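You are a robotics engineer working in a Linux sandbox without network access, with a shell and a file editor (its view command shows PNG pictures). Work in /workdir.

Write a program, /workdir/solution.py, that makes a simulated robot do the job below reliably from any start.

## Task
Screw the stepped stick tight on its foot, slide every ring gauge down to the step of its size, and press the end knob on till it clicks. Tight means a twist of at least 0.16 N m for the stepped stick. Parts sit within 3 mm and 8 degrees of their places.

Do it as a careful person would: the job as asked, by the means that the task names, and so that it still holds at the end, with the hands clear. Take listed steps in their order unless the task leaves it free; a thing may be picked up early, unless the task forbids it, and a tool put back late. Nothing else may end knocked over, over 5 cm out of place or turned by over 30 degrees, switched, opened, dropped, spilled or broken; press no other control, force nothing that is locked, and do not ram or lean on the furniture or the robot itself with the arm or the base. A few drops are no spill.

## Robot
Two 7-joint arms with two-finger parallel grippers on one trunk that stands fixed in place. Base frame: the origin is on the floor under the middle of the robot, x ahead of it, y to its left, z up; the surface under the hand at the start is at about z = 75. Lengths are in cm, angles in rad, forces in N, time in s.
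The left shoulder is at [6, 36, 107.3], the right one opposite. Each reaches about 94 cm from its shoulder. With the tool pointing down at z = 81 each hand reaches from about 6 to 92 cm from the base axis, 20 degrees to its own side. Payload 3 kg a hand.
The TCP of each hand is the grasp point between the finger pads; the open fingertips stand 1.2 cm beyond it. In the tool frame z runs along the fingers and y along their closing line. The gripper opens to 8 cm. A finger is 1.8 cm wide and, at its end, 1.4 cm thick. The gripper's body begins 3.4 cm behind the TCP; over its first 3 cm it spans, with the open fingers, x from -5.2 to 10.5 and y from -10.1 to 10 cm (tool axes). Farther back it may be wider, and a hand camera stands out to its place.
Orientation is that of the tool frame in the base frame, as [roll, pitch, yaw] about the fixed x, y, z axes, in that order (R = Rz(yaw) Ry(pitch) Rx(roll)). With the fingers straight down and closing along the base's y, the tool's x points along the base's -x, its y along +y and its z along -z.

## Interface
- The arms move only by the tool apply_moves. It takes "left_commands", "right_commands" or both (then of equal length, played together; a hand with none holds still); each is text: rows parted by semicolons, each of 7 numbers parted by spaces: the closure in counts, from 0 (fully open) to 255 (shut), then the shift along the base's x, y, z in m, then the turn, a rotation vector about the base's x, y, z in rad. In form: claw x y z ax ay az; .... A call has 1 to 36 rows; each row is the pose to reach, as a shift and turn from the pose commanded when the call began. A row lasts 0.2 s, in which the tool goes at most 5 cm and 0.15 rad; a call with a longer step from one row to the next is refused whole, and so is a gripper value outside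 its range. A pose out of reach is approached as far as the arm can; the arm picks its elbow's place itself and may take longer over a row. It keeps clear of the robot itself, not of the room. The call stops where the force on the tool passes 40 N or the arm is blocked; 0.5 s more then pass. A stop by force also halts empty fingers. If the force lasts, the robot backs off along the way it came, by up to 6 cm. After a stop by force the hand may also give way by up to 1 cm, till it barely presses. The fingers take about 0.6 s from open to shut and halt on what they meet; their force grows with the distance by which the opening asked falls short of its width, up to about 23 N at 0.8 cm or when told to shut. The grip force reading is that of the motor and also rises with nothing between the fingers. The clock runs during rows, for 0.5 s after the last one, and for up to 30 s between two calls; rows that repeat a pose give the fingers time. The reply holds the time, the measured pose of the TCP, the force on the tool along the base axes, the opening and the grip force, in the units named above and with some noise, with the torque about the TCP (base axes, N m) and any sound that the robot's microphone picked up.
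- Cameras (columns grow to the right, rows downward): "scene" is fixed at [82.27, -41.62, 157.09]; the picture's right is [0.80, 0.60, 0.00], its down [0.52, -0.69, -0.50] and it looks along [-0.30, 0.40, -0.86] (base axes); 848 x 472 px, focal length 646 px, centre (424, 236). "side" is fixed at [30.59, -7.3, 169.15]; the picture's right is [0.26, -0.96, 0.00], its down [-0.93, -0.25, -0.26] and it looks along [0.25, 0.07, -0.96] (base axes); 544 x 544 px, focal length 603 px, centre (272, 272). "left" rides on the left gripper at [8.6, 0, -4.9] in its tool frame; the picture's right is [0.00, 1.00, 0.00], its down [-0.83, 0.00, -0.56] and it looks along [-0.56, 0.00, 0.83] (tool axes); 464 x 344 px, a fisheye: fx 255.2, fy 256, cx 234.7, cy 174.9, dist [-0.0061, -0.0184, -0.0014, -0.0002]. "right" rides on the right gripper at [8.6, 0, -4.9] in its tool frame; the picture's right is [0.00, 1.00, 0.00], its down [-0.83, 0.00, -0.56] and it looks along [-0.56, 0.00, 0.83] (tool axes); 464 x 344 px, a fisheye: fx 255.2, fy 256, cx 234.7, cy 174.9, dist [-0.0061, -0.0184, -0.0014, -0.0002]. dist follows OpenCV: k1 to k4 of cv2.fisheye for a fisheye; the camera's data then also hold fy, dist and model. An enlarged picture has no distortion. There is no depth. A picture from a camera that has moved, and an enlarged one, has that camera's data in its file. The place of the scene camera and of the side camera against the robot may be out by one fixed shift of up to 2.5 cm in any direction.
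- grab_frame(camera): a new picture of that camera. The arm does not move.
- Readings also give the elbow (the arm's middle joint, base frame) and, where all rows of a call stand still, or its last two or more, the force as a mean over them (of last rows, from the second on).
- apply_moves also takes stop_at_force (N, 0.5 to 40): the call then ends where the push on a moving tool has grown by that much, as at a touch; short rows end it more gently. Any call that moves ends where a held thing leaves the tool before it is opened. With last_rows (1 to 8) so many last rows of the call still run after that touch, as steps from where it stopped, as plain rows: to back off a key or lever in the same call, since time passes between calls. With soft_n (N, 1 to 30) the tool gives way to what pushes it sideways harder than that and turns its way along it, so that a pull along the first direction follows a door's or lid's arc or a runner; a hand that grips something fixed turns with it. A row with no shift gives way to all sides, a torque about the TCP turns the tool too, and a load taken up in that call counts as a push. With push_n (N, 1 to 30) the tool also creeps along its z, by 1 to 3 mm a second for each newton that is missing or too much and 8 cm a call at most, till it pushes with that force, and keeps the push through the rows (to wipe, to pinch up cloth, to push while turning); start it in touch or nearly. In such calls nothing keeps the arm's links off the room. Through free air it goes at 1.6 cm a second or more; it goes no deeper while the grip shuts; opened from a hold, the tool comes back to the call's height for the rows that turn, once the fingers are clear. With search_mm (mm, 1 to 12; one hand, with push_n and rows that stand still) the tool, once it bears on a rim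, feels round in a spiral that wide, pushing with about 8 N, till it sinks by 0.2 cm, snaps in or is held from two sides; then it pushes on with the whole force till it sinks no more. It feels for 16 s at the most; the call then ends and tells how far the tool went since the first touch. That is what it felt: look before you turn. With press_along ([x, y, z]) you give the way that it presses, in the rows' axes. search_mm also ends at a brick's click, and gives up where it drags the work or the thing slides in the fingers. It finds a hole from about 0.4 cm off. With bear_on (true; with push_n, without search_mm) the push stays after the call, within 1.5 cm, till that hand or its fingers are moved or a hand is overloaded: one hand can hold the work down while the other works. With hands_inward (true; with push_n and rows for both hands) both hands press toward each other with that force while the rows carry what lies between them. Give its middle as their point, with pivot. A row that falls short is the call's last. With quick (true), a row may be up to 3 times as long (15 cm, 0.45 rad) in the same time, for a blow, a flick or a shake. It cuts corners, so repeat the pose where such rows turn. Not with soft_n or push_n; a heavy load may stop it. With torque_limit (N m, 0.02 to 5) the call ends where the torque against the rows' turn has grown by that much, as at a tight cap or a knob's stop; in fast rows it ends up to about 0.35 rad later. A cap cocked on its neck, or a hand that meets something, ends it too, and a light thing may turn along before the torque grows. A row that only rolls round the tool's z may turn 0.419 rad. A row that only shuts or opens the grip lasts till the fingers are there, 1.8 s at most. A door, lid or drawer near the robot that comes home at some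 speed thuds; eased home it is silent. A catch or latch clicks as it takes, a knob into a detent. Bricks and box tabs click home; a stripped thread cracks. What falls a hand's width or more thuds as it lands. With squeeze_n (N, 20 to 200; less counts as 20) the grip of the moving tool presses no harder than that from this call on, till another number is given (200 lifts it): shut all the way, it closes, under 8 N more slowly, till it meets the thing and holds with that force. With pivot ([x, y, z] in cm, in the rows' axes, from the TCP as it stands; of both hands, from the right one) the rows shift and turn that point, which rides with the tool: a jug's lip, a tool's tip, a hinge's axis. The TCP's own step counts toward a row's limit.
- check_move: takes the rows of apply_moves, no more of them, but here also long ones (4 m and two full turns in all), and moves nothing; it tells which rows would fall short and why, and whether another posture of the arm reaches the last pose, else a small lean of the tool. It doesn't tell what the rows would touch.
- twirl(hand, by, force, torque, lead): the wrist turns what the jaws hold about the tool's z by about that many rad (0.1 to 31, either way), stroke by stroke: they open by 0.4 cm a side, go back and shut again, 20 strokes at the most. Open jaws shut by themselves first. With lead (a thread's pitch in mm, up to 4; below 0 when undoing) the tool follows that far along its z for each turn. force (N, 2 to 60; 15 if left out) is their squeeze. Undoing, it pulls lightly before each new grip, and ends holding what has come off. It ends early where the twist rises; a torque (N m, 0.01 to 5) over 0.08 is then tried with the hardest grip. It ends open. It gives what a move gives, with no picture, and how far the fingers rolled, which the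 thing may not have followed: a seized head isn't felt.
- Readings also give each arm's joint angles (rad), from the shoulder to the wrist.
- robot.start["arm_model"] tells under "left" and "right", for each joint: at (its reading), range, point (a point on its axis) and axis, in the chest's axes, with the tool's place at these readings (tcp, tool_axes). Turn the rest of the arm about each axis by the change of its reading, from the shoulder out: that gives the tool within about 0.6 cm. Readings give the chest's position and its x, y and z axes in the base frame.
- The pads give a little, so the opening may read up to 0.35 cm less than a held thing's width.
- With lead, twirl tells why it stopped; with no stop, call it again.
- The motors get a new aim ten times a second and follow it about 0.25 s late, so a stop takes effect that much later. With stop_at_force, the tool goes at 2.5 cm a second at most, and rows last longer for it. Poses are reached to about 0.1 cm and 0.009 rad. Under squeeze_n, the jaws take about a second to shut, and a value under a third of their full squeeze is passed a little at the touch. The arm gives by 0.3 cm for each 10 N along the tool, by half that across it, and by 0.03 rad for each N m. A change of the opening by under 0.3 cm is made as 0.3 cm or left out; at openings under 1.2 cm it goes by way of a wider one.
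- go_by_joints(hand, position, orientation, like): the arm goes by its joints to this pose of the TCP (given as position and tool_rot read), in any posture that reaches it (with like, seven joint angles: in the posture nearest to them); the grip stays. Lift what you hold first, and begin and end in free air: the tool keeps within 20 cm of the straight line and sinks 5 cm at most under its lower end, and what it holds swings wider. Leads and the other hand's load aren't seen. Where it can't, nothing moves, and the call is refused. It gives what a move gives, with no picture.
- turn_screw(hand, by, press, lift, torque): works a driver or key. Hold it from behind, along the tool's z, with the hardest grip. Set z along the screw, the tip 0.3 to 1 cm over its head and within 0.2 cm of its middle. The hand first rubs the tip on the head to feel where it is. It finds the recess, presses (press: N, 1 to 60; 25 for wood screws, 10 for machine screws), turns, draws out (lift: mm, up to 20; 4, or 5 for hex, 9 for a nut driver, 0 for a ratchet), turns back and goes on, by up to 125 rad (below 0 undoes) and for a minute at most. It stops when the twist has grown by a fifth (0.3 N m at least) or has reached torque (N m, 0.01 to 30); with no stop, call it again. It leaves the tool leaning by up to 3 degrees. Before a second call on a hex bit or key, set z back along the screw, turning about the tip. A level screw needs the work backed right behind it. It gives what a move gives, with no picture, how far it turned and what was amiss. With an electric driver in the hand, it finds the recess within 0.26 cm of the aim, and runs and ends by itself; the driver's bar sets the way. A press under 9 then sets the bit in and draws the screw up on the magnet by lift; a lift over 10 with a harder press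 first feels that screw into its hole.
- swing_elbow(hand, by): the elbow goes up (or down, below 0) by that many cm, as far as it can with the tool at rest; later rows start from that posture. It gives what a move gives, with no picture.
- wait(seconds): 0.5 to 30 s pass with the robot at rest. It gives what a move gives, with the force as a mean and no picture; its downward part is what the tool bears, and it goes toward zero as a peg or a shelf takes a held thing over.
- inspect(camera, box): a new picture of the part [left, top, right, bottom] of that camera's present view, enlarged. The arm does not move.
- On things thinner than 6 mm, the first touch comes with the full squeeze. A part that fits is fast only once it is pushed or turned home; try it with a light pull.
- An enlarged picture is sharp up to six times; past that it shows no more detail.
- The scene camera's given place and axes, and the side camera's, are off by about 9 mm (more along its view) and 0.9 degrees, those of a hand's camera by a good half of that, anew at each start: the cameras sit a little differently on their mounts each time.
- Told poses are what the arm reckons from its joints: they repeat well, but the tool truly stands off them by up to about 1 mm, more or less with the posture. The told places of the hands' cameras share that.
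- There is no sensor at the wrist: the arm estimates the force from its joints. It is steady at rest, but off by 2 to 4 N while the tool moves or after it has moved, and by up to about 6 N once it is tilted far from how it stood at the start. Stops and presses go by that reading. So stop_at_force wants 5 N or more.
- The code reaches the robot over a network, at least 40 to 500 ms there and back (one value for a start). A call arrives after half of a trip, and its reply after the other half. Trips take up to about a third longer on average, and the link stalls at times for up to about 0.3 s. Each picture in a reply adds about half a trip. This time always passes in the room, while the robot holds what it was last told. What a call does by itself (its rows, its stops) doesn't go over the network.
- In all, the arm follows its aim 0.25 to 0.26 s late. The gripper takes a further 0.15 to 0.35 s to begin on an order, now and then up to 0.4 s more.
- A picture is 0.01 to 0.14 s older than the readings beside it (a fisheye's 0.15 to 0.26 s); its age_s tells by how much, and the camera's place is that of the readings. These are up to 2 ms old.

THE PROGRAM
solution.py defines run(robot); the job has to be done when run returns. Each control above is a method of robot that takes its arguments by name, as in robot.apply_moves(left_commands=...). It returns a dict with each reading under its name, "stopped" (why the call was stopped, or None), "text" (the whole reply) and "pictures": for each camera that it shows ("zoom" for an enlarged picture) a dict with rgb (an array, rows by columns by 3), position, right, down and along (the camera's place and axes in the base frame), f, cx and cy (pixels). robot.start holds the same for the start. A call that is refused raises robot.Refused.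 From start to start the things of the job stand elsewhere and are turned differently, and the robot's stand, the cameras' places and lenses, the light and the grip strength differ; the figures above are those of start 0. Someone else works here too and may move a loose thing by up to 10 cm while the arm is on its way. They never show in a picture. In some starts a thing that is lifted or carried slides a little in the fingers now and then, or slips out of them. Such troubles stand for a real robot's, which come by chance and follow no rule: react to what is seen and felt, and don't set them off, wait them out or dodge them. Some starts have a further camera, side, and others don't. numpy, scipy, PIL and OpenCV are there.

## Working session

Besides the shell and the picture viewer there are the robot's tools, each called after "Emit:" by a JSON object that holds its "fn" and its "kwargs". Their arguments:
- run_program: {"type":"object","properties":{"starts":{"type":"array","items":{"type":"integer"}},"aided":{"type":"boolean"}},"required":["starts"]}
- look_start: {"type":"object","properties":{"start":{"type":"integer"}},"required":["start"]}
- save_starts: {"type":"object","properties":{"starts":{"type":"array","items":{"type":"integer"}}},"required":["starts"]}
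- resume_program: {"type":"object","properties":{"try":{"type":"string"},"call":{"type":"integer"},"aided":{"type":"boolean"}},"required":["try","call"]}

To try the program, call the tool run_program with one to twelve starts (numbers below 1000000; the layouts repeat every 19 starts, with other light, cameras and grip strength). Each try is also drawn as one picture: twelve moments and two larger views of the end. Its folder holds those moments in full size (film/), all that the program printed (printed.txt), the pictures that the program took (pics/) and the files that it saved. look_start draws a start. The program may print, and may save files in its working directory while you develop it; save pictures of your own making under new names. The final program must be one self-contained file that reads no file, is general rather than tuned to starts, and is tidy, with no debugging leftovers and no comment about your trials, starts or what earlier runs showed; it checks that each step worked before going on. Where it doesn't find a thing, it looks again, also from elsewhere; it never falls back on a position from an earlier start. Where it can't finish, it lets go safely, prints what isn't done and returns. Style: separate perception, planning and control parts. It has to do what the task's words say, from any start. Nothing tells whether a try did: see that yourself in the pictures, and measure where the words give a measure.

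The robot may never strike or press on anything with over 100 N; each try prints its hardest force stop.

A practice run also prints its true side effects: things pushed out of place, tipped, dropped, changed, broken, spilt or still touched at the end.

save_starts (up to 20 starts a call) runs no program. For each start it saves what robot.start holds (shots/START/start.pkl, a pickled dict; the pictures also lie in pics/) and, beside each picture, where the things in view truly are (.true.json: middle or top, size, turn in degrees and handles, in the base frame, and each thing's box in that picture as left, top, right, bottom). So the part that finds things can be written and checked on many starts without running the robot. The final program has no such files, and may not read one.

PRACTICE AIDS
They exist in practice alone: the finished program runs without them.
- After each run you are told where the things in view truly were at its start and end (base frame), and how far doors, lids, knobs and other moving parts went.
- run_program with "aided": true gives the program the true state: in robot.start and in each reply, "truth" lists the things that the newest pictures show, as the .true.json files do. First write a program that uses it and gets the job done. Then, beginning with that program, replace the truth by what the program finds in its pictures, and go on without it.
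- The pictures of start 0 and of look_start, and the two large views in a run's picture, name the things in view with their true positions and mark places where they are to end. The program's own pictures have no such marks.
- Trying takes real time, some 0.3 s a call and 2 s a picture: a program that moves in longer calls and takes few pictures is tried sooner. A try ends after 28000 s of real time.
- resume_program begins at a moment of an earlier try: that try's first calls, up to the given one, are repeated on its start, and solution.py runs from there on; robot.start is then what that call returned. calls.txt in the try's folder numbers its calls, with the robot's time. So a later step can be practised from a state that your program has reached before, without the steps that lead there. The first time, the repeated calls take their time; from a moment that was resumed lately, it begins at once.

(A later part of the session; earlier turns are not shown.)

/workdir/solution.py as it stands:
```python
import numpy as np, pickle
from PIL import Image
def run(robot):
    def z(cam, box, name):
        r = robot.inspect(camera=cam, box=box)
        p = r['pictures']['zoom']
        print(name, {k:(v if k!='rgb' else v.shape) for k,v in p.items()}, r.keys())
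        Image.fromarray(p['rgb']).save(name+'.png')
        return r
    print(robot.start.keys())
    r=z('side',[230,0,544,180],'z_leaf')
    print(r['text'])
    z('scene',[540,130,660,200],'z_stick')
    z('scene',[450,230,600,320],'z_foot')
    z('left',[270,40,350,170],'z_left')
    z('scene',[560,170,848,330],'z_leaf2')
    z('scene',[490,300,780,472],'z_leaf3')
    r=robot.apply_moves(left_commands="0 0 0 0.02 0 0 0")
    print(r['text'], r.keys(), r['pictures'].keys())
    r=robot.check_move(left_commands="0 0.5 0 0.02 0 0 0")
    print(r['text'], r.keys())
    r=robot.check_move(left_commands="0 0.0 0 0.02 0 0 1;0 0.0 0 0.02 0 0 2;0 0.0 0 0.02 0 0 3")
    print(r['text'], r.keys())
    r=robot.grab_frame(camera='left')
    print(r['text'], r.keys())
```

```bash
cd /workdir; ls -R runs/003_start0; cat runs/003_start0/printed.txt | head -20; cat runs/003_start0/calls.txt
```

```text
runs/003_start0:
calls.txt
film
film.png
pics
printed.txt
solution.py
z_foot.png
z_leaf.png
z_leaf2.png
z_leaf3.png
z_left.png
z_stick.png

runs/003_start0/film:
00_0s.png
01_0s.png
02_0s.png
03_0s.png
04_0s.png
05_0s.png
06_4s.png
07_4s.png
08_4s.png
09_4s.png
10_4s.png
11_4s.png

runs/003_start0/pics:
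000_left.json
000_left.png
000_right.json
000_right.png
000_scene.json
000_scene.png
000_side.json
000_side.png
001_zoom.json
001_zoom.png
002_zoom.json
002_zoom.png
003_zoom.json
003_zoom.png
004_zoom.json
004_zoom.png
005_zoom.json
005_zoom.png
006_zoom.json
006_zoom.png
010_left.json
010_left.png
dict_keys(['stopped', 'text', 't', 'left_position', 'left_tool_rot', 'left_force', 'left_wrist_torque', 'left_width', 'left_grasp_force', 'left_joint angles', 'left_elbow', 'right_position', 'right_tool_rot', 'right_force', 'right_wrist_torque', 'right_width', 'right_grasp_force', 'right_joint angles', 'right_elbow', 'chest position', 'chest axes', 'pictures', 'arm_model'])
z_leaf {'position': array([ 30.59,  -7.3 , 169.15]), 'right': array([ 0.2634, -0.9647,  0.    ]), 'down': array([-0.9306, -0.254 , -0.2636]), 'along': array([ 0.2543,  0.0694, -0.9646]), 'f': 1044.1, 'cx': 72.8, 'cy': 471.2, 'age_s': 0.052, 'rgb': (544, 544, 3)} dict_keys(['stopped', 'text', '1.73 times; it has an f, cx and cy of its own', 'pictures'])
1.73 times; it has an f, cx and cy of its own
z_stick {'position': array([ 82.27, -41.62, 157.09]), 'right': array([0.7999, 0.6002, 0.    ]), 'down': array([ 0.5183, -0.6908, -0.5042]), 'along': array([-0.3026,  0.4033, -0.8636]), 'f': 4356.0, 'cx': -762.7, 'cy': 714.7, 'age_s': 0.083, 'rgb': (472, 848, 3)} dict_keys(['stopped', 'text', '6.74 times; it has an f, cx and cy of its own', 'pictures'])
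z_foot {'position': array([ 82.27, -41.62, 157.09]), 'right': array([0.7999, 0.6002, 0.    ]), 'down': array([ 0.5183, -0.6908, -0.5042]), 'along': array([-0.3026,  0.4033, -0.8636]), 'f': 3388.0, 'cx': -105.7, 'cy': 31.5, 'age_s': 0.117, 'rgb': (472, 848, 3)} dict_keys(['stopped', 'text', '5.24 times; it has an f, cx and cy of its own', 'pictures'])
z_left {'position': array([ 57.58,  12.82, 107.19]), 'right': array([0.0011, 1.    , 0.0015]), 'down': array([ 0.8261, -0.0017,  0.5636]), 'along': array([ 5.636e-01,  8.000e-04, -8.261e-01]), 'f': 749.1, 'cx': -25.4, 'cy': 478.2, 'age_s': 0.234, 'rgb': (464, 464, 3)} dict_keys(['stopped', 'text', '2.94 times; it has an f, cx and cy of its own', 'pictures'])
z_leaf2 {'position': array([ 82.27, -41.62, 157.09]), 'right': array([0.7999, 0.6002, 0.    ]), 'down': array([ 0.5183, -0.6908, -0.5042]), 'along': array([-0.3026,  0.4033, -0.8636]), 'f': 1902.1, 'cx': -400.4, 'cy': 194.8, 'age_s': 0.056, 'rgb': (472, 848, 3)} dict_keys(['stopped', 'text', '2.94 times; it has an f, cx and cy of its own', 'pictures'])
z_leaf3 {'position': array([ 82.27, -41.62, 157.09]), 'right': array([0.7999, 0.6002, 0.    ]), 'down': array([ 0.5183, -0.6908, -0.5042]), 'along': array([-0.3026,  0.4033, -0.8636]), 'f': 1772.8, 'cx': -155.0, 'cy': -175.6, 'age_s': 0.071, 'rgb': (472, 848, 3)} dict_keys(['stopped', 'text', '2.74 times; it has an f, cx and cy of its own', 'pictures'])
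t: 3.6
left_position: [66.15, 12.85, 104.25]
left_tool_rot: [3.141, 0.0, 3.141]
left_force: [1.4, 0.9, 0.2]
left_wrist_torque: [-0.06, 0.05, 0.02]
left_width: 7.99
left_grasp_force: 0.0
left_joint angles: [0.321, 0.314, 0.052, 1.723, -0.019, 1.105, 0.379]
left_elbow: [22.6, 30.0, 134.8]
right_position: [56.75, -40.4, 101.07]
right_tool_rot: [-3.142, 0.0, -3.14]
right_force: [-0.1, 0.6, -0.2]
1 0.1 s inspect
2 0.6 s inspect
3 1.1 s inspect
4 1.6 s inspect
5 1.9 s inspect
6 2.4 s inspect
7 3.6 s apply_moves
8 3.8 s check_move
9 3.9 s check_move
10 4.1 s grab_frame
```

```bash
cd /workdir/runs/003_start0; python3 -c "
import cv2,numpy as np
a=[cv2.imread(f) for f in ['z_stick.png','z_foot.png','z_leaf2.png','z_leaf3.png']]
cv2.imwrite('/workdir/tmp/a.png',np.vstack([np.hstack(a[:2]),np.hstack(a[2:])]))
a=[cv2.resize(cv2.imread(f),(800,800),interpolation=cv2.INTER_CUBIC) for f in ['z_leaf.png','z_left.png']]
cv2.imwrite('/workdir/tmp/b.png',np.hstack(a))
"
```

```text
(no output)
```

View /workdir/tmp/a.png

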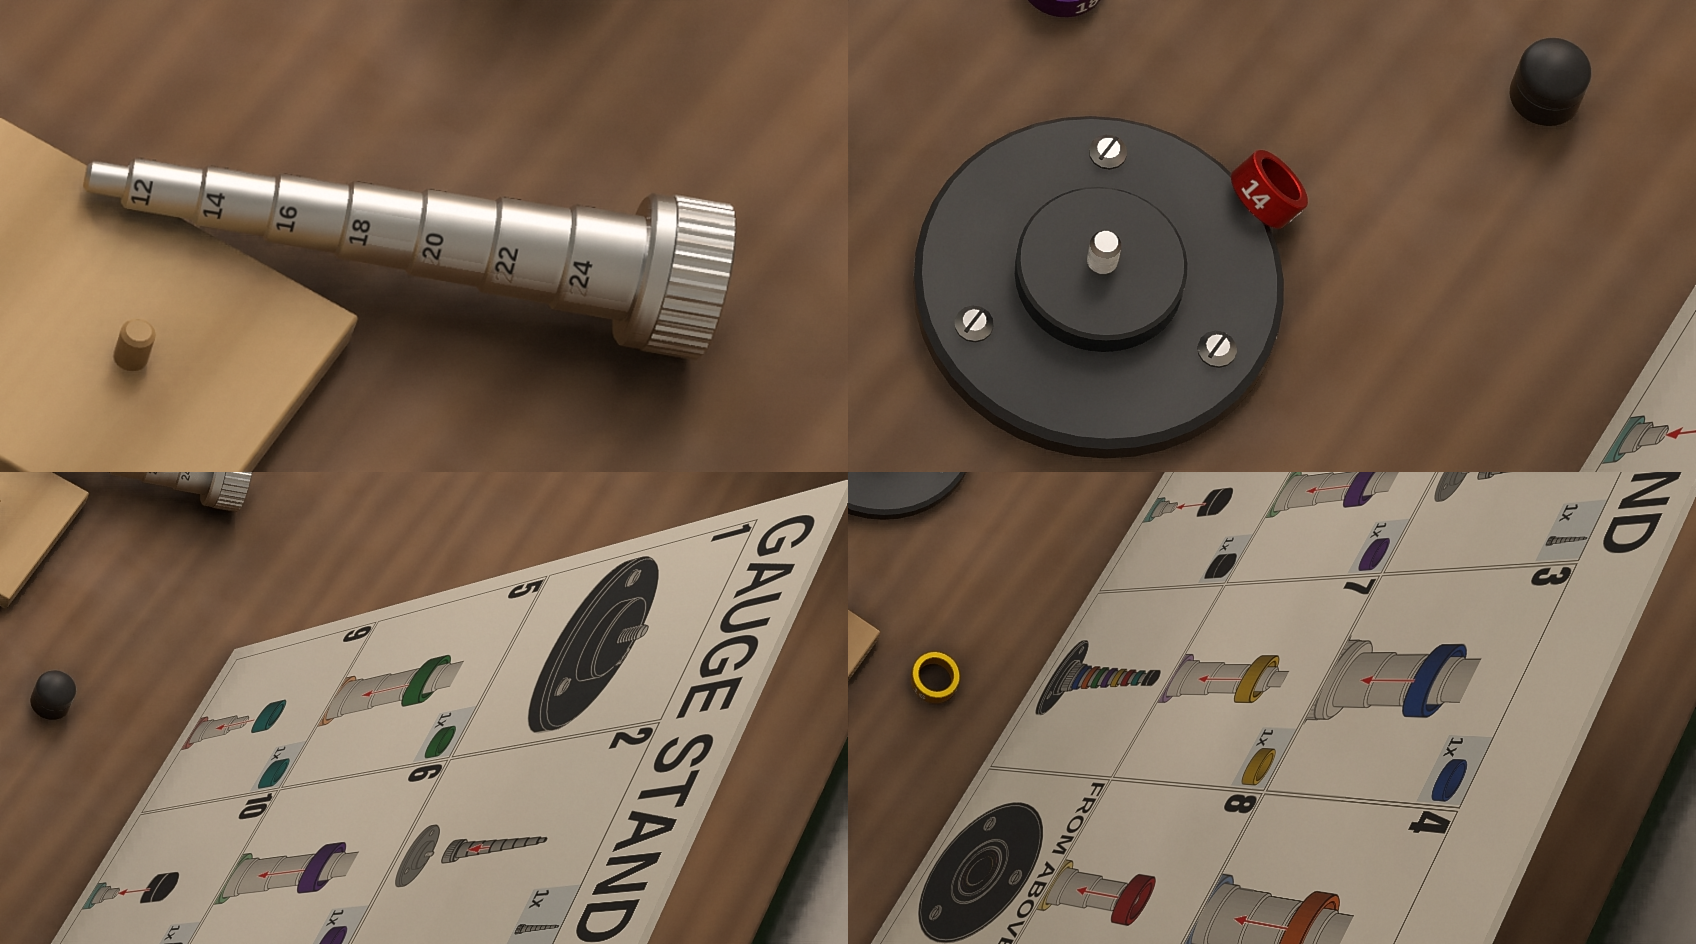

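View /workdir/tmp/b.png

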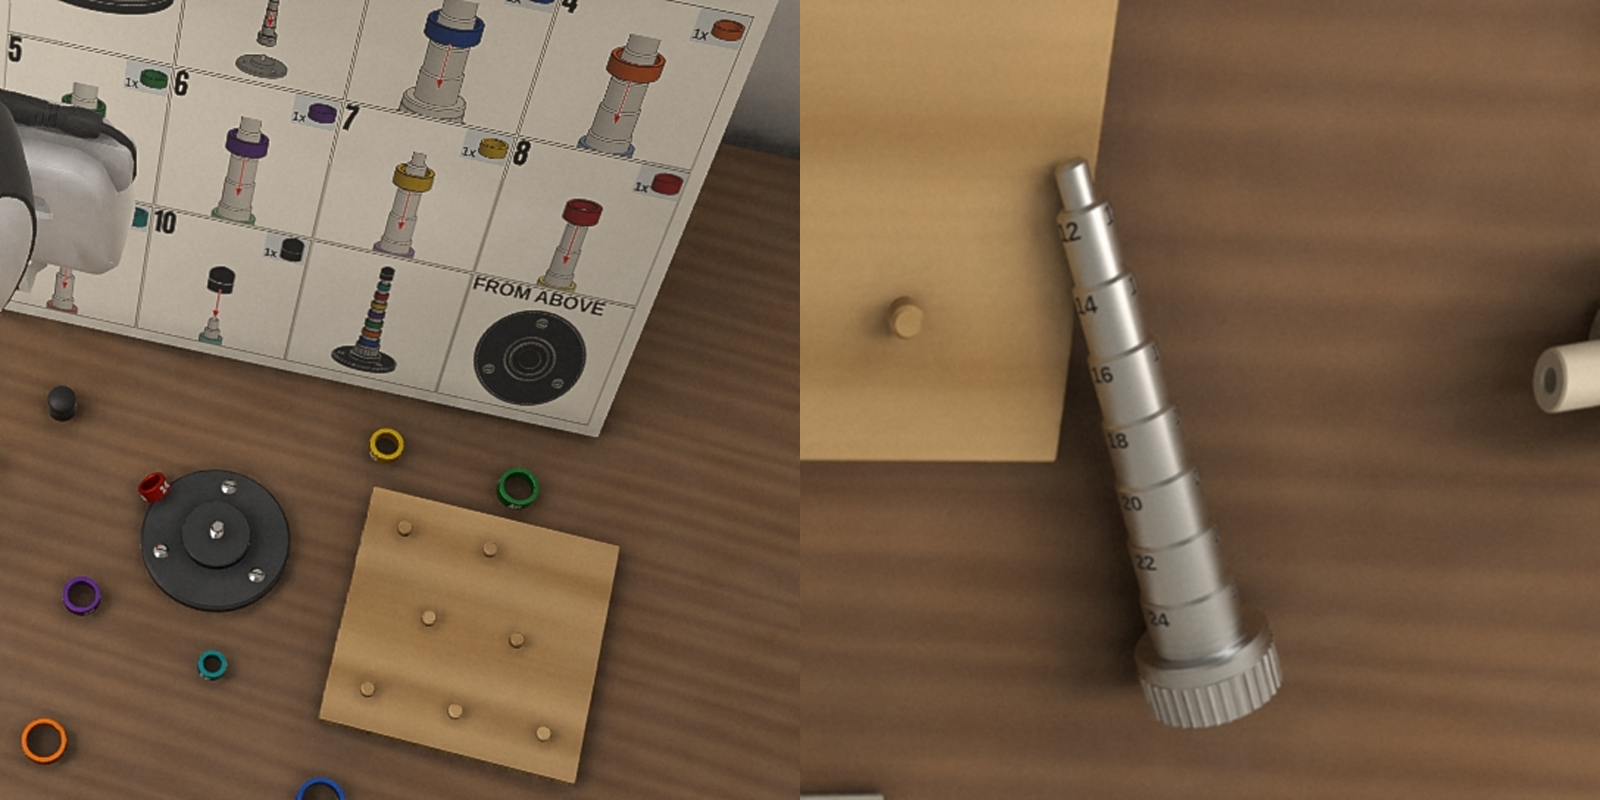

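```bash
mkdir -p /workdir/dev && cd /workdir/dev; cat > exp_base.py <<'EOF'
import numpy as np, pickle, time
import cv2
from scipy.spatial.transform import Rotation as Rot

def rv(v): return Rot.from_rotvec(v).as_matrix()
def rvof(R): return Rot.from_matrix(R).as_rotvec()
DOWN = np.diag([-1., 1., -1.])
def toolR(yaw, tilt):
    """yaw 0: camera toward the robot. tilt>0: camera side goes up."""
    return rv([0,0,yaw]) @ DOWN @ rv([0,tilt,0])

class X:
    def __init__(s, robot):
        s.r = robot; s.st = dict(robot.start); s.claw={'left':0,'right':0}; s.log=[]
    def upd(s, r):
        if 't' in r: s.st.update(r)
        return r
    def pose(s,h):
        return np.array(s.st[h+'_position']), Rot.from_euler('xyz', s.st[h+'_tool_rot']).as_matrix()
    def rows(s,h,rows,**kw):
        txt=';'.join('%d %.5f %.5f %.5f %.5f %.5f %.5f'%(c,*(np.array(d)/100),*a) for c,d,a in rows)
        r=s.upd(s.r.apply_moves(**{h+'_commands':txt},**kw))
        if r['stopped']: print('STOP',r['stopped'])
        return r
    def move(s,h,p=None,R=None,claw=None,step=3.0,astep=0.13,**kw):
        p0,R0=s.pose(h)
        p=p0 if p is None else np.array(p,float); R=R0 if R is None else R
        if claw is not None: s.claw[h]=claw
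        d=p-p0; a=rvof(R@R0.T)
        n=max(1,int(np.ceil(max(np.linalg.norm(d)/step,np.linalg.norm(a)/astep))))
        if n>34:
            r=s.move(h,p0+d/2,rv(a/2)@R0,None,step,astep,**kw)
            if r['stopped']: return r
            return s.move(h,p,R,None,step,astep,**kw)
        return s.rows(h,[(s.claw[h],d*(i+1)/n,a*(i+1)/n) for i in range(n)]+[(s.claw[h],d,a)],**kw)
    def grip(s,h,claw,**kw):
        s.claw[h]=claw
        return s.rows(h,[(claw,[0,0,0],[0,0,0])]*3,**kw)
    def show(s,h,tag=''):
        st=s.st
        print(tag,'t',st['t'],st[h+'_position'],st[h+'_tool_rot'],'F',st[h+'_force'],'T',st[h+'_wrist_torque'],'w',st[h+'_width'],st[h+'_grasp_force'],'q',st[h+'_joint angles'])
    def keep(s,tag,cam,p):
        p=dict(p); p['tag']=tag; p['cam']=cam
        p['st']={k:v for k,v in s.st.items() if k not in('pictures','text','arm_model')}
        s.log.append(p); return p
    def grab(s,cam,tag=''):
        return s.keep(tag,cam,s.r.grab_frame(camera=cam)['pictures'][cam])
    def zoom(s,cam,box,tag=''):
        return s.keep(tag,cam,s.r.inspect(camera=cam,box=[int(round(b)) for b in box])['pictures']['zoom'])
    def save(s): pickle.dump(s.log,open('log.pkl','wb'))

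def proj(p,P):
    d=np.asarray(P,float)-p['position']
    x,y,z=d@p['right'],d@p['down'],d@p['along']
    if p.get('model')=='fisheye':
        r=np.hypot(x,y); th=np.arctan2(r,z); k=p['dist']
        td=th*(1+k[0]*th**2+k[1]*th**4+k[2]*th**6+k[3]*th**8)
        return np.stack([p['cx']+p['f']*td*x/r, p['cy']+p['fy']*td*y/r],-1)
    return np.stack([p['cx']+p['f']*x/z,p['cy']+p['f']*y/z],-1)
EOF
cat > e1.py <<'EOF'
def run(robot):
    x=X(robot)
    sc=robot.start['pictures']['scene']
    x.move('right',[35,-50,105])
    # profile of the left hand, seen by the scene camera along the tool's y
    P=np.array([58,-2,112.])
    v=P-sc['position']; v/=np.linalg.norm(v)
    z=np.cross(v,[0,0,1.]); z/=np.linalg.norm(z)
    if z[0]<0: z=-z
    for k,(zz,yy) in enumerate([(z,v),(z,-v)]):
        R=np.stack([np.cross(yy,zz),yy,zz],1)
        try:
            r=x.upd(robot.go_by_joints(hand='left',position=list(P),orientation=list(Rot.from_matrix(R).as_euler('xyz'))))
            print(r['text'])
        except robot.Refused as e:
            print('refused',e); continue
        u=proj(sc,P-8*zz)
        x.zoom('scene',[u[0]-240,u[1]-150,u[0]+240,u[1]+150],'prof')
        u=proj(sc,P-2*zz)
        x.zoom('scene',[u[0]-90,u[1]-50,u[0]+90,u[1]+50],'prof2')
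        x.grip('left',255)
        x.zoom('scene',[u[0]-90,u[1]-50,u[0]+90,u[1]+50],'prof3')
        x.grip('left',0)
    R=np.stack([v,np.cross(z,v),z],1)
    for R in (R,R@rv([0,0,np.pi])):
      try:
        r=x.upd(robot.go_by_joints(hand='left',position=list(P),orientation=list(Rot.from_matrix(R).as_euler('xyz'))))
        u=proj(sc,P-5*z)
        x.zoom('scene',[u[0]-240,u[1]-150,u[0]+240,u[1]+150],'front')
        x.grip('left',200)
        x.zoom('scene',[u[0]-120,u[1]-70,u[0]+120,u[1]+70],'front')
      except robot.Refused as e:
        print('refused',e)
    x.save()
EOF
cat exp_base.py e1.py > ../solution.py; pip list 2>/dev/null | head -40
```

```text
(no output)
```

Emit:
{"fn": "run_program", "kwargs": {"starts": [0]}}

```text
start 0: the program crashed; ended at 9 s after 3 calls; force stops 0; side effects: none; picture: runs/004_start0/film.png
truly, at the start (base frame, cm): blue ring gauge middle [50.5, -13.8, 75.4], turned -95.0 degrees; orange ring gauge middle [49.8, 3.5, 75.4], turned -21.0 degrees; green ring gauge middle [73.9, -21.5, 75.4], turned -85.0 degrees; purple ring gauge middle [59.6, 3.8, 75.4], turned -52.0 degrees; yellow ring gauge middle [74.7, -12.7, 75.4], turned 111.0 degrees; red ring gauge middle [67.7, 1.1, 76.0], turned -16.0 degrees; teal ring gauge middle [57.2, -5.3, 75.4], turned 13.0 degrees; stepped stick middle [67.3, 21.9, 76.6], turned 115.0 degrees; end knob middle [72.0, 8.5, 75.9], turned 79.0 degrees; stick board middle [60.7, 15.8, 76.0], turned -90.0 degrees; crucible middle [64.6, 33.3, 76.8], turned -80.0 degrees; gauge board middle [63.5, -20.5, 75.8], turned -90.0 degrees; gauge leaflet middle [87.9, -4.7, 88.3], turned -89.0 degrees; crucible carriage middle [55.0, 33.0, 75.9], turned -93.0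 degrees; plaster flask middle [64.5, 42.0, 78.3], turned -90.0 degrees; flask chock middle [64.5, 42.0, 76.2], turned -90.0 degrees
truly, at the end (base frame, cm): blue ring gauge middle [50.5, -13.8, 75.4], turned -95.0 degrees; orange ring gauge middle [49.8, 3.5, 75.4], turned -21.0 degrees; green ring gauge middle [73.9, -21.5, 75.4], turned -85.0 degrees; purple ring gauge middle [59.6, 3.8, 75.4], turned -52.0 degrees; yellow ring gauge middle [74.7, -12.7, 75.4], turned 111.0 degrees; red ring gauge middle [67.7, 1.1, 76.0], turned -16.0 degrees; teal ring gauge middle [57.2, -5.3, 75.4], turned 13.0 degrees; stepped stick middle [67.3, 21.9, 76.6], turned 115.0 degrees; end knob middle [72.0, 8.5, 75.9], turned 79.0 degrees; stick board middle [60.7, 15.8, 76.0], turned -90.0 degrees; gauge leaflet middle [87.9, -4.7, 88.3], turned -89.0 degrees; gauge board middle [63.5, -20.5, 75.8], turned -90.0 degrees
t: 8.4
left_position: [58.01, -2.01, 111.96]
left_tool_rot: [-1.569, 0.799, -1.024]
left_force: [-0.3, -1.5, 4.8]
left_wrist_torque: [0.09, 0.51, 0.37]
left_width: 7.99
left_grasp_force: 0.1
left_joint angles: [0.944, 0.312, 0.005, 1.93, -1.62, 1.513, -3.269]
left_elbow: [16.32, 21.8, 134.8]
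right_position: [35.01, -50.0, 104.99]
right_tool_rot: [-3.142, 0.0, -3.14]
right_force: [-0.5, 0.4, -1.3]
right_wrist_torque: [-0.24, -0.02, 0.01]
right_width: 7.99
right_grasp_force: 0.1
right_joint angles: [-0.274, -0.719, -0.169, 2.773, -0.126, 1.084, -0.344]
right_elbow: [-8.51, -33.42, 136.4]
chest position: [-0.01, -0.01, 107.31]
chest axes: [[1.0, 0.0, 0.0], [0.0, 1.0, 0.0], [0.0, 0.0, 1.0]]
Traceback (most recent call last):
  File "solution.py", line 77, in run
    x.zoom('scene',[u[0]-240,u[1]-150,u[0]+240,u[1]+150],'prof')
    ~~~~~~^^^^^^^^^^^^^^^^^^^^^^^^^^^^^^^^^^^^^^^^^^^^^^^^^^^^^^
  File "solution.py", line 49, in zoom
    return s.keep(tag,cam,s.r.inspect(camera=cam,box=[int(round(b)) for b in box])['pictures']['zoom'])
                          ~~~~~~~~~~~^^^^^^^^^^^^^^^^^^^^^^^^^^^^^^^^^^^^^^^^^^^^^
Refused: -98 is not a number from 0 to 472
```

```bash
cd /workdir/dev; python3 - <<'EOF'
s=open('exp_base.py').read()
s=s.replace("        return s.keep(tag,cam,s.r.inspect(","        H,W=s.r.start['pictures'][cam]['rgb'].shape[:2]; box=np.clip(box,0,[W,H,W,H])\n        return s.keep(tag,cam,s.r.inspect(")
open('exp_base.py','w').write(s)
s=open('e1.py').read()
s=s.replace("P=np.array([58,-2,112.])","P=np.array([68,-10,100.])").replace("print(r['text'])","x.show('left')")
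open('e1.py','w').write(s)
EOF
cat exp_base.py e1.py > ../solution.py
```

```text
(no output)
```

Emit:
{"fn": "run_program", "kwargs": {"starts": [0]}}

```text
start 0: the program ran to its end; ended at 35 s after 21 calls; force stops 0; side effects: none; picture: runs/005_start0/film.png
truly, at the start (base frame, cm): blue ring gauge middle [50.5, -13.8, 75.4], turned -95.0 degrees; orange ring gauge middle [49.8, 3.5, 75.4], turned -21.0 degrees; green ring gauge middle [73.9, -21.5, 75.4], turned -85.0 degrees; purple ring gauge middle [59.6, 3.8, 75.4], turned -52.0 degrees; yellow ring gauge middle [74.7, -12.7, 75.4], turned 111.0 degrees; red ring gauge middle [67.7, 1.1, 76.0], turned -16.0 degrees; teal ring gauge middle [57.2, -5.3, 75.4], turned 13.0 degrees; stepped stick middle [67.3, 21.9, 76.6], turned 115.0 degrees; end knob middle [72.0, 8.5, 75.9], turned 79.0 degrees; stick board middle [60.7, 15.8, 76.0], turned -90.0 degrees; crucible middle [64.6, 33.3, 76.8], turned -80.0 degrees; gauge board middle [63.5, -20.5, 75.8], turned -90.0 degrees; gauge leaflet middle [87.9, -4.7, 88.3], turned -89.0 degrees; crucible carriage middle [55.0, 33.0, 75.9], turned -93.0 degrees; plaster flask middle [64.5, 42.0, 78.3], turned -90.0 degrees; flask chock middle [64.5, 42.0, 76.2], turned -90.0 degrees
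truly, at the end (base frame, cm): blue ring gauge middle [50.5, -13.8, 75.4], turned -95.0 degrees; orange ring gauge middle [49.8, 3.5, 75.4], turned -21.0 degrees; green ring gauge middle [73.9, -21.5, 75.4], turned -85.0 degrees; purple ring gauge middle [59.6, 3.8, 75.4], turned -52.0 degrees; yellow ring gauge middle [74.7, -12.7, 75.4], turned 111.0 degrees; red ring gauge middle [67.7, 1.1, 76.0], turned -16.0 degrees; teal ring gauge middle [57.2, -5.3, 75.4], turned 13.0 degrees; stepped stick middle [67.3, 21.9, 76.6], turned 115.0 degrees; end knob middle [72.0, 8.5, 75.9], turned 79.0 degrees; gauge leaflet middle [87.9, -4.7, 88.3], turned -89.0 degrees; gauge board middle [63.5, -20.5, 75.8], turned -90.0 degrees; stick board middle [60.7, 15.8, 76.0], turned -90.0 degrees
 t 8.0 [68.02, -10.0, 100.02] [-1.571, 0.544, -1.145] F [-0.9, -0.7, 4.6] T [-0.09, 0.32, 0.3] w 7.99 0.1 q [1.175, 0.833, -0.419, 1.471, -1.506, 1.176, -2.971]
 t 18.0 [67.99, -10.0, 99.99] [1.571, -0.546, 1.999] F [-0.2, -1.6, 4.4] T [0.06, 0.53, 0.46] w 7.95 0.1 q [1.573, 1.134, -1.061, 1.503, -0.953, 0.82, 0.051]
```

```bash
cd /workdir/dev; cat > v1.py <<'EOF'
from exp_base import *
L=pickle.load(open('../runs/005_start0/log.pkl','rb'))
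print([p['tag'] for p in L])
ims=[]
for p in L:
    im=p['rgb'][:,:,::-1].copy()
    P=np.array(p['st']['left_position']);R=Rot.from_euler('xyz',p['st']['left_tool_rot']).as_matrix()
    if p['tag']!='front':
      for a in range(-10,13,2):
        for b in range(-30,3,2):
            u=proj(p,P+R@[a,0,b]); cv2.circle(im,tuple(int(v) for v in u),2 if a and b else 3,(0,0,255) if a and b else (0,255,0),-1)
    ims.append(im)
print([i.shape for i in ims])
cv2.imwrite('../tmp/a.png',np.vstack([np.hstack([ims[0],ims[3]]),np.hstack([ims[1],ims[4]])]))
cv2.imwrite('../tmp/b.png',np.vstack([np.hstack(ims[6:8]),np.hstack(ims[8:10])]))
EOF
python3 v1.py
```

```text
['prof', 'prof2', 'prof3', 'prof', 'prof2', 'prof3', 'front', 'front', 'front', 'front']
[(472, 848, 3), (472, 848, 3), (472, 848, 3), (472, 848, 3), (472, 848, 3), (472, 848, 3), (472, 848, 3), (472, 848, 3), (472, 848, 3), (472, 848, 3)]
```

View /workdir/tmp/a.png

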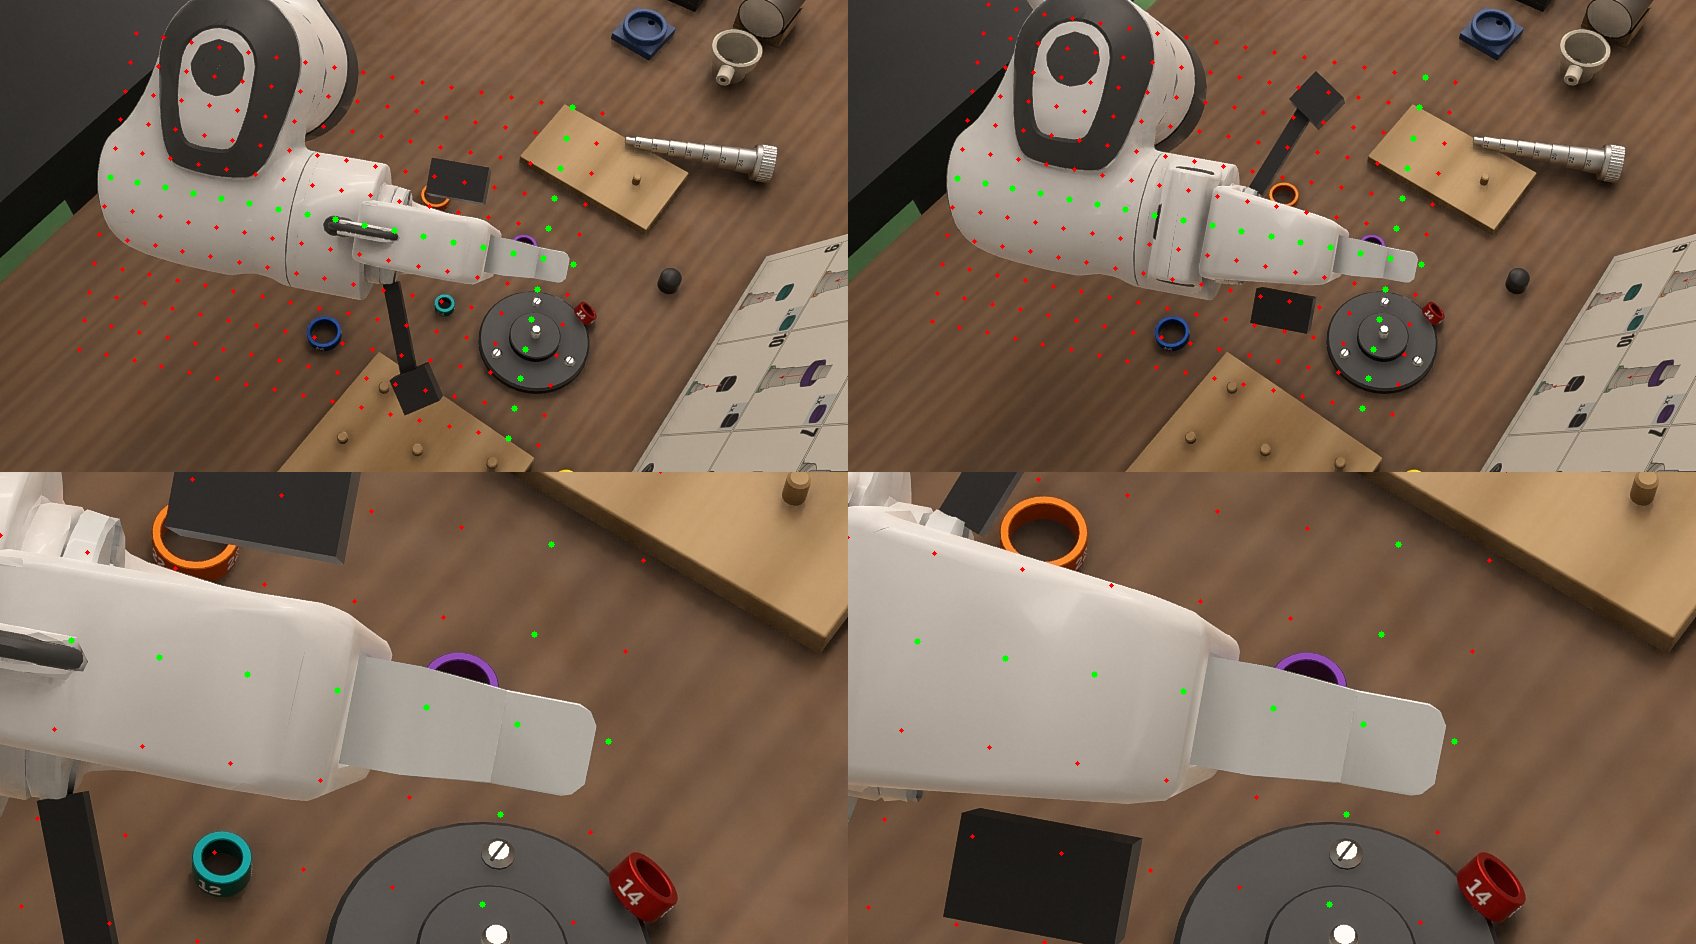

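View /workdir/tmp/b.png

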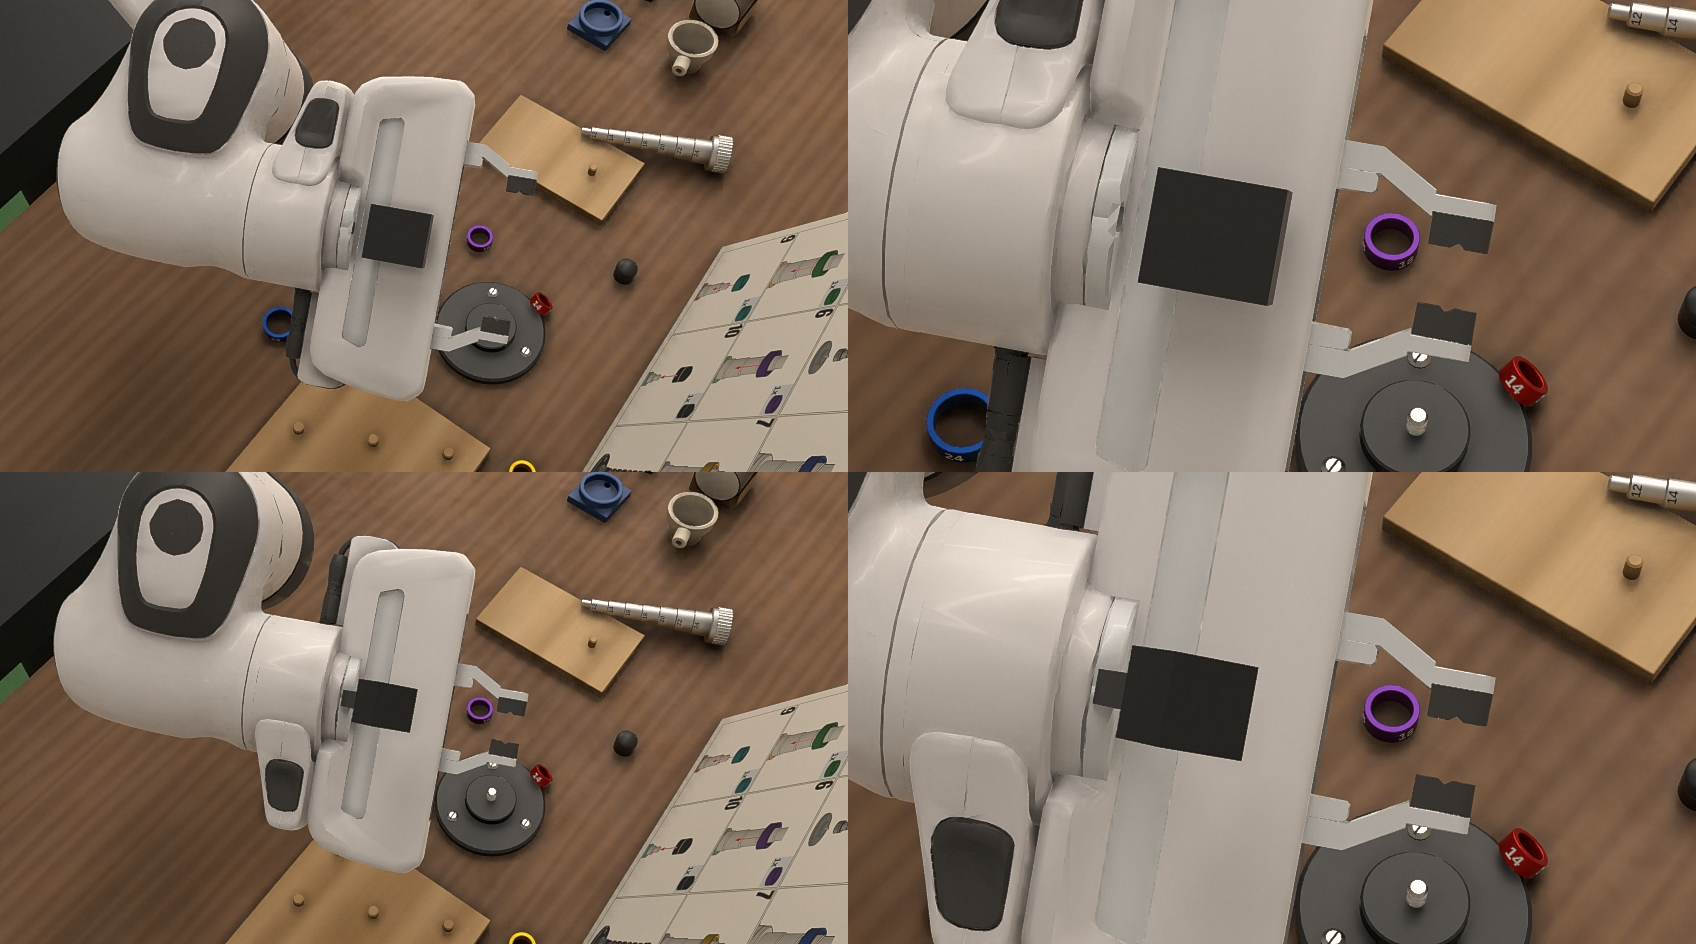

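```bash
cd /workdir/dev; cat > v2.py <<'EOF'
from exp_base import *
import sys
def ortho(p,z=75,res=0.3):
    xs=np.arange(115,5,-res); ys=np.arange(75,-95,-res)
    G=np.stack(np.meshgrid(xs,ys,indexing='ij')+(np.full((len(xs),len(ys)),z),),-1)
    u=proj(p,G).astype(np.float32)
    u[((G-p['position'])@p['along'])<1]=-10
    im=cv2.remap(p['rgb'][:,:,::-1].copy(),u[...,0],u[...,1],cv2.INTER_LINEAR)
    for x in range(20,111,20):
        for y in range(-80,71,20):
            cv2.circle(im,(int((75-y)/res),int((115-x)/res)),2,(0,255,255) if y else (0,0,255),-1)
    return im
ims=[]
for s in [0,3,5,7,11,12,14,15,18]:
    d=pickle.load(open(f'../shots/{s}/start.pkl','rb'))
    im=ortho(d['pictures']['scene' if s else 'right']); cv2.putText(im,str(s),(10,30),0,1,(0,255,255),2); ims.append(im)
cv2.imwrite('../tmp/a.png',np.vstack([np.hstack(ims[i:i+3]) for i in (0,3,6)]))
EOF
python3 v2.py
```

```text
(no output)
```

View /workdir/tmp/a.png

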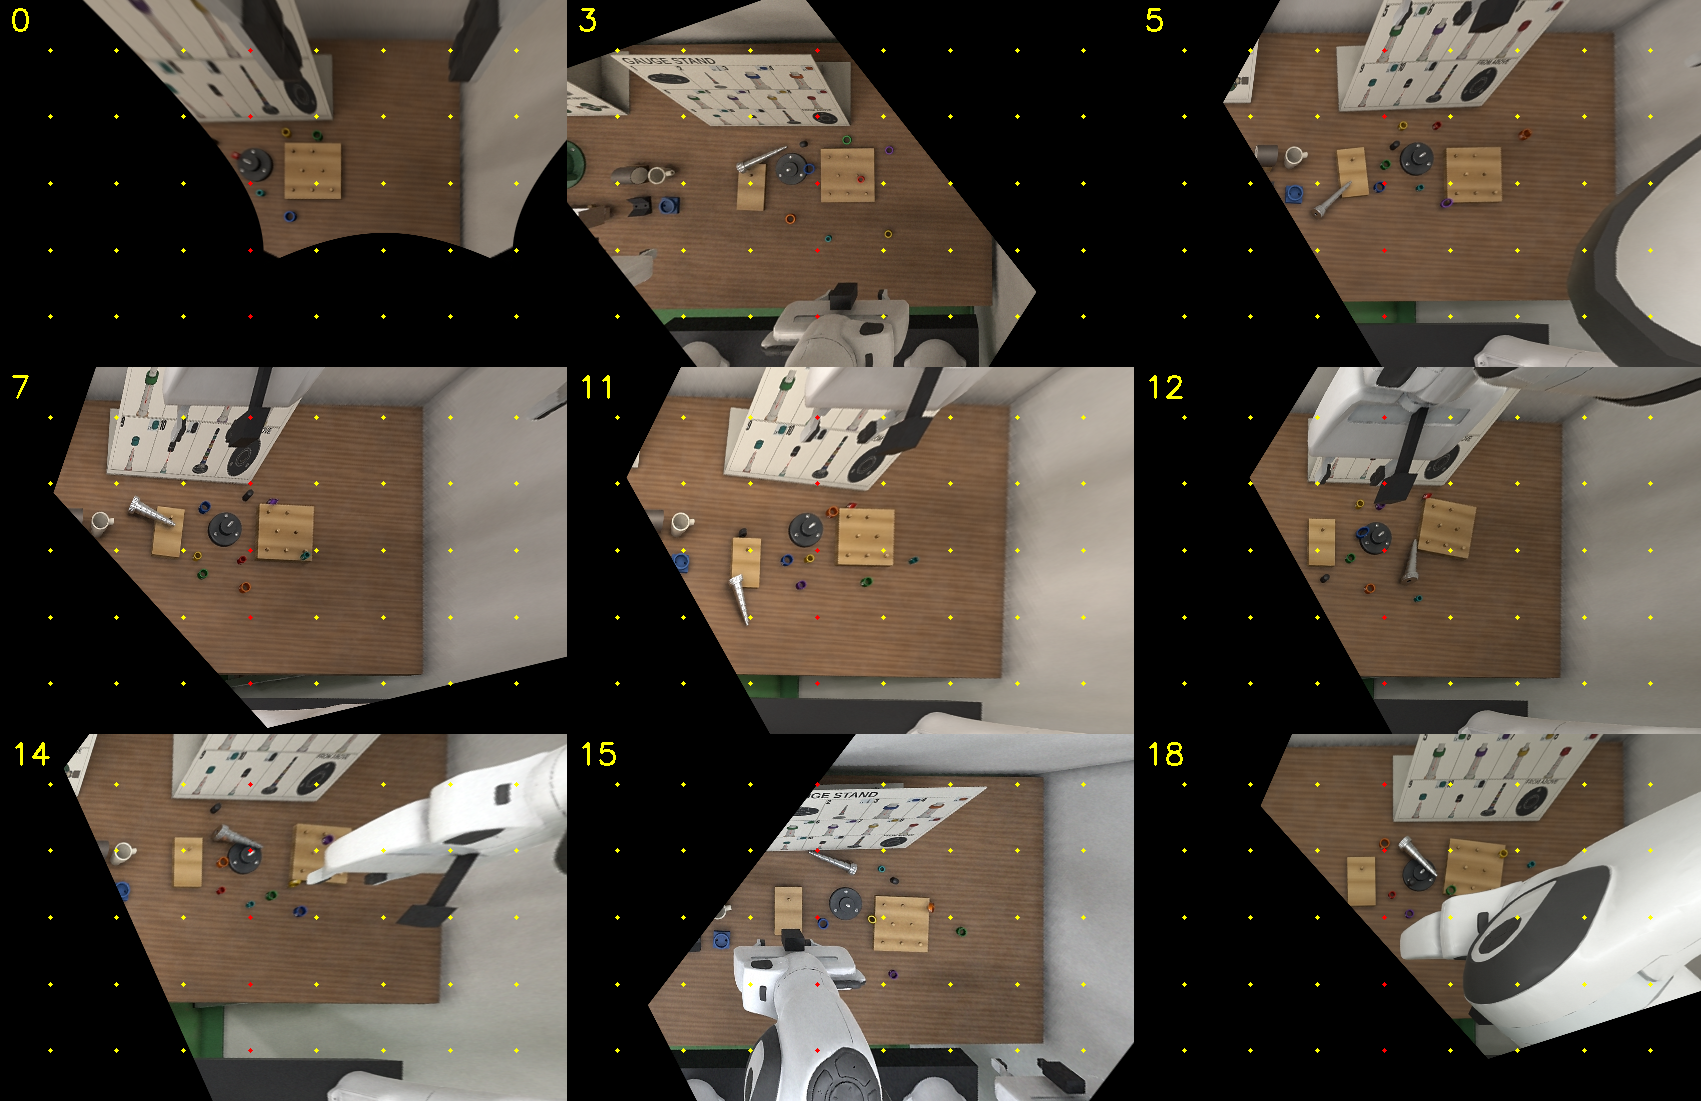

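Emit:
{"fn": "save_starts", "kwargs": {"starts": [19,20,21,38,1003,5011]}}

```text
shots/19: start.pkl, pics/000_scene.true.json, pics/000_right.true.json, pics/000_left.true.json, pics/000_side.true.json
shots/20: start.pkl, pics/000_scene.true.json, pics/000_right.true.json, pics/000_left.true.json, pics/000_side.true.json
shots/21: start.pkl, pics/000_scene.true.json, pics/000_right.true.json, pics/000_left.true.json, pics/000_side.true.json
shots/38: start.pkl, pics/000_scene.true.json, pics/000_right.true.json, pics/000_left.true.json, pics/000_side.true.json
shots/1003: start.pkl, pics/000_scene.true.json, pics/000_right.true.json, pics/000_left.true.json, pics/000_side.true.json
shots/5011: start.pkl, pics/000_scene.true.json, pics/000_right.true.json, pics/000_left.true.json, pics/000_side.true.json
```

```bash
cd /workdir; python3 -c "
import pickle,json,glob,numpy as np,cv2
for s in [0,19,38,1,20,1003,15]:
    d=pickle.load(open(f'shots/{s}/start.pkl','rb'))
    th={}
    for f in glob.glob(f'shots/{s}/pics/*.true.json'):
        for t in json.load(open(f))['things']: th[t['name']]=t
    print('==',s,d['left_position'],d['right_position'],list(d['pictures']), d['pictures']['scene']['position'],[ (d['pictures'][c]['f'],d['pictures'][c]['cx']) for c in ('left','right')], [th[n]['centre'] for n in ('blue ring gauge','stepped stick','gauge board')])
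ims=[]
for s in [0,19,38,1,2,3,4,5,7,8,14,15]:
    d=pickle.load(open(f'shots/{s}/start.pkl','rb'))
    ims.append(d['pictures']['left']['rgb'][:,:,::-1])
cv2.imwrite('tmp/a.png',np.vstack([np.hstack(ims[i:i+4]) for i in (0,4,8)]))
"
```

```text
== 0 [66.15, 12.83, 102.3] [56.74, -40.39, 101.08] ['scene', 'right', 'left', 'side'] [ 82.27 -41.62 157.09] [(255.2, 234.7), (255.2, 234.7)] [[50.5, -13.8, 75.4], [67.3, 21.9, 76.6], [63.5, -20.5, 75.8]]
== 19 [52.71, 18.51, 104.6] [48.76, -24.56, 104.78] ['scene', 'right', 'left', 'side'] [ 89.46  50.41 142.6 ] [(255.2, 234.7), (255.2, 234.7)] [[50.5, -13.8, 75.4], [67.3, 21.9, 76.6], [63.5, -20.5, 75.8]]
== 38 [55.94, 15.66, 101.85] [47.2, -32.57, 102.62] ['scene', 'right', 'left', 'side'] [ 79.76  56.39 133.43] [(255.2, 234.7), (255.2, 234.7)] [[50.5, -13.8, 75.4], [67.3, 21.9, 76.6], [63.5, -20.5, 75.8]]
== 1 [57.11, 26.38, 102.0] [48.55, -21.61, 105.57] ['scene', 'right', 'left', 'side'] [ 72.5   66.79 133.54] [(255.2, 234.7), (255.2, 234.7)] [[69.0, 5.2, 76.4], [62.1, 12.2, 76.2], [63.5, -10.5, 75.8]]
== 20 [50.93, 21.33, 100.6] [59.7, -26.04, 105.62] ['scene', 'right', 'left', 'side'] [ 90.68 -33.5  154.6 ] [(255.2, 234.7), (255.2, 234.7)] [[69.0, 5.2, 76.4], [62.1, 12.2, 76.2], [63.5, -10.5, 75.8]]
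== 1003 [40.69, 5.5, 110.27] [39.9, -36.0, 106.46] ['scene', 'right', 'left', 'side'] [  8.58  61.71 160.16] [(255.2, 234.7), (255.2, 234.7)] [[59.7, -1.8, 75.4], [78.2, -3.9, 76.2], [59.7, -24.9, 75.8]]
== 15 [65.9, 14.32, 101.89] [41.37, -33.67, 101.21] ['scene', 'right', 'left', 'side'] [ 90.66  23.56 154.93] [(255.2, 234.7), (255.2, 234.7)] [[59.7, -1.8, 75.4], [78.2, -3.9, 76.2], [59.7, -24.9, 75.8]]
```

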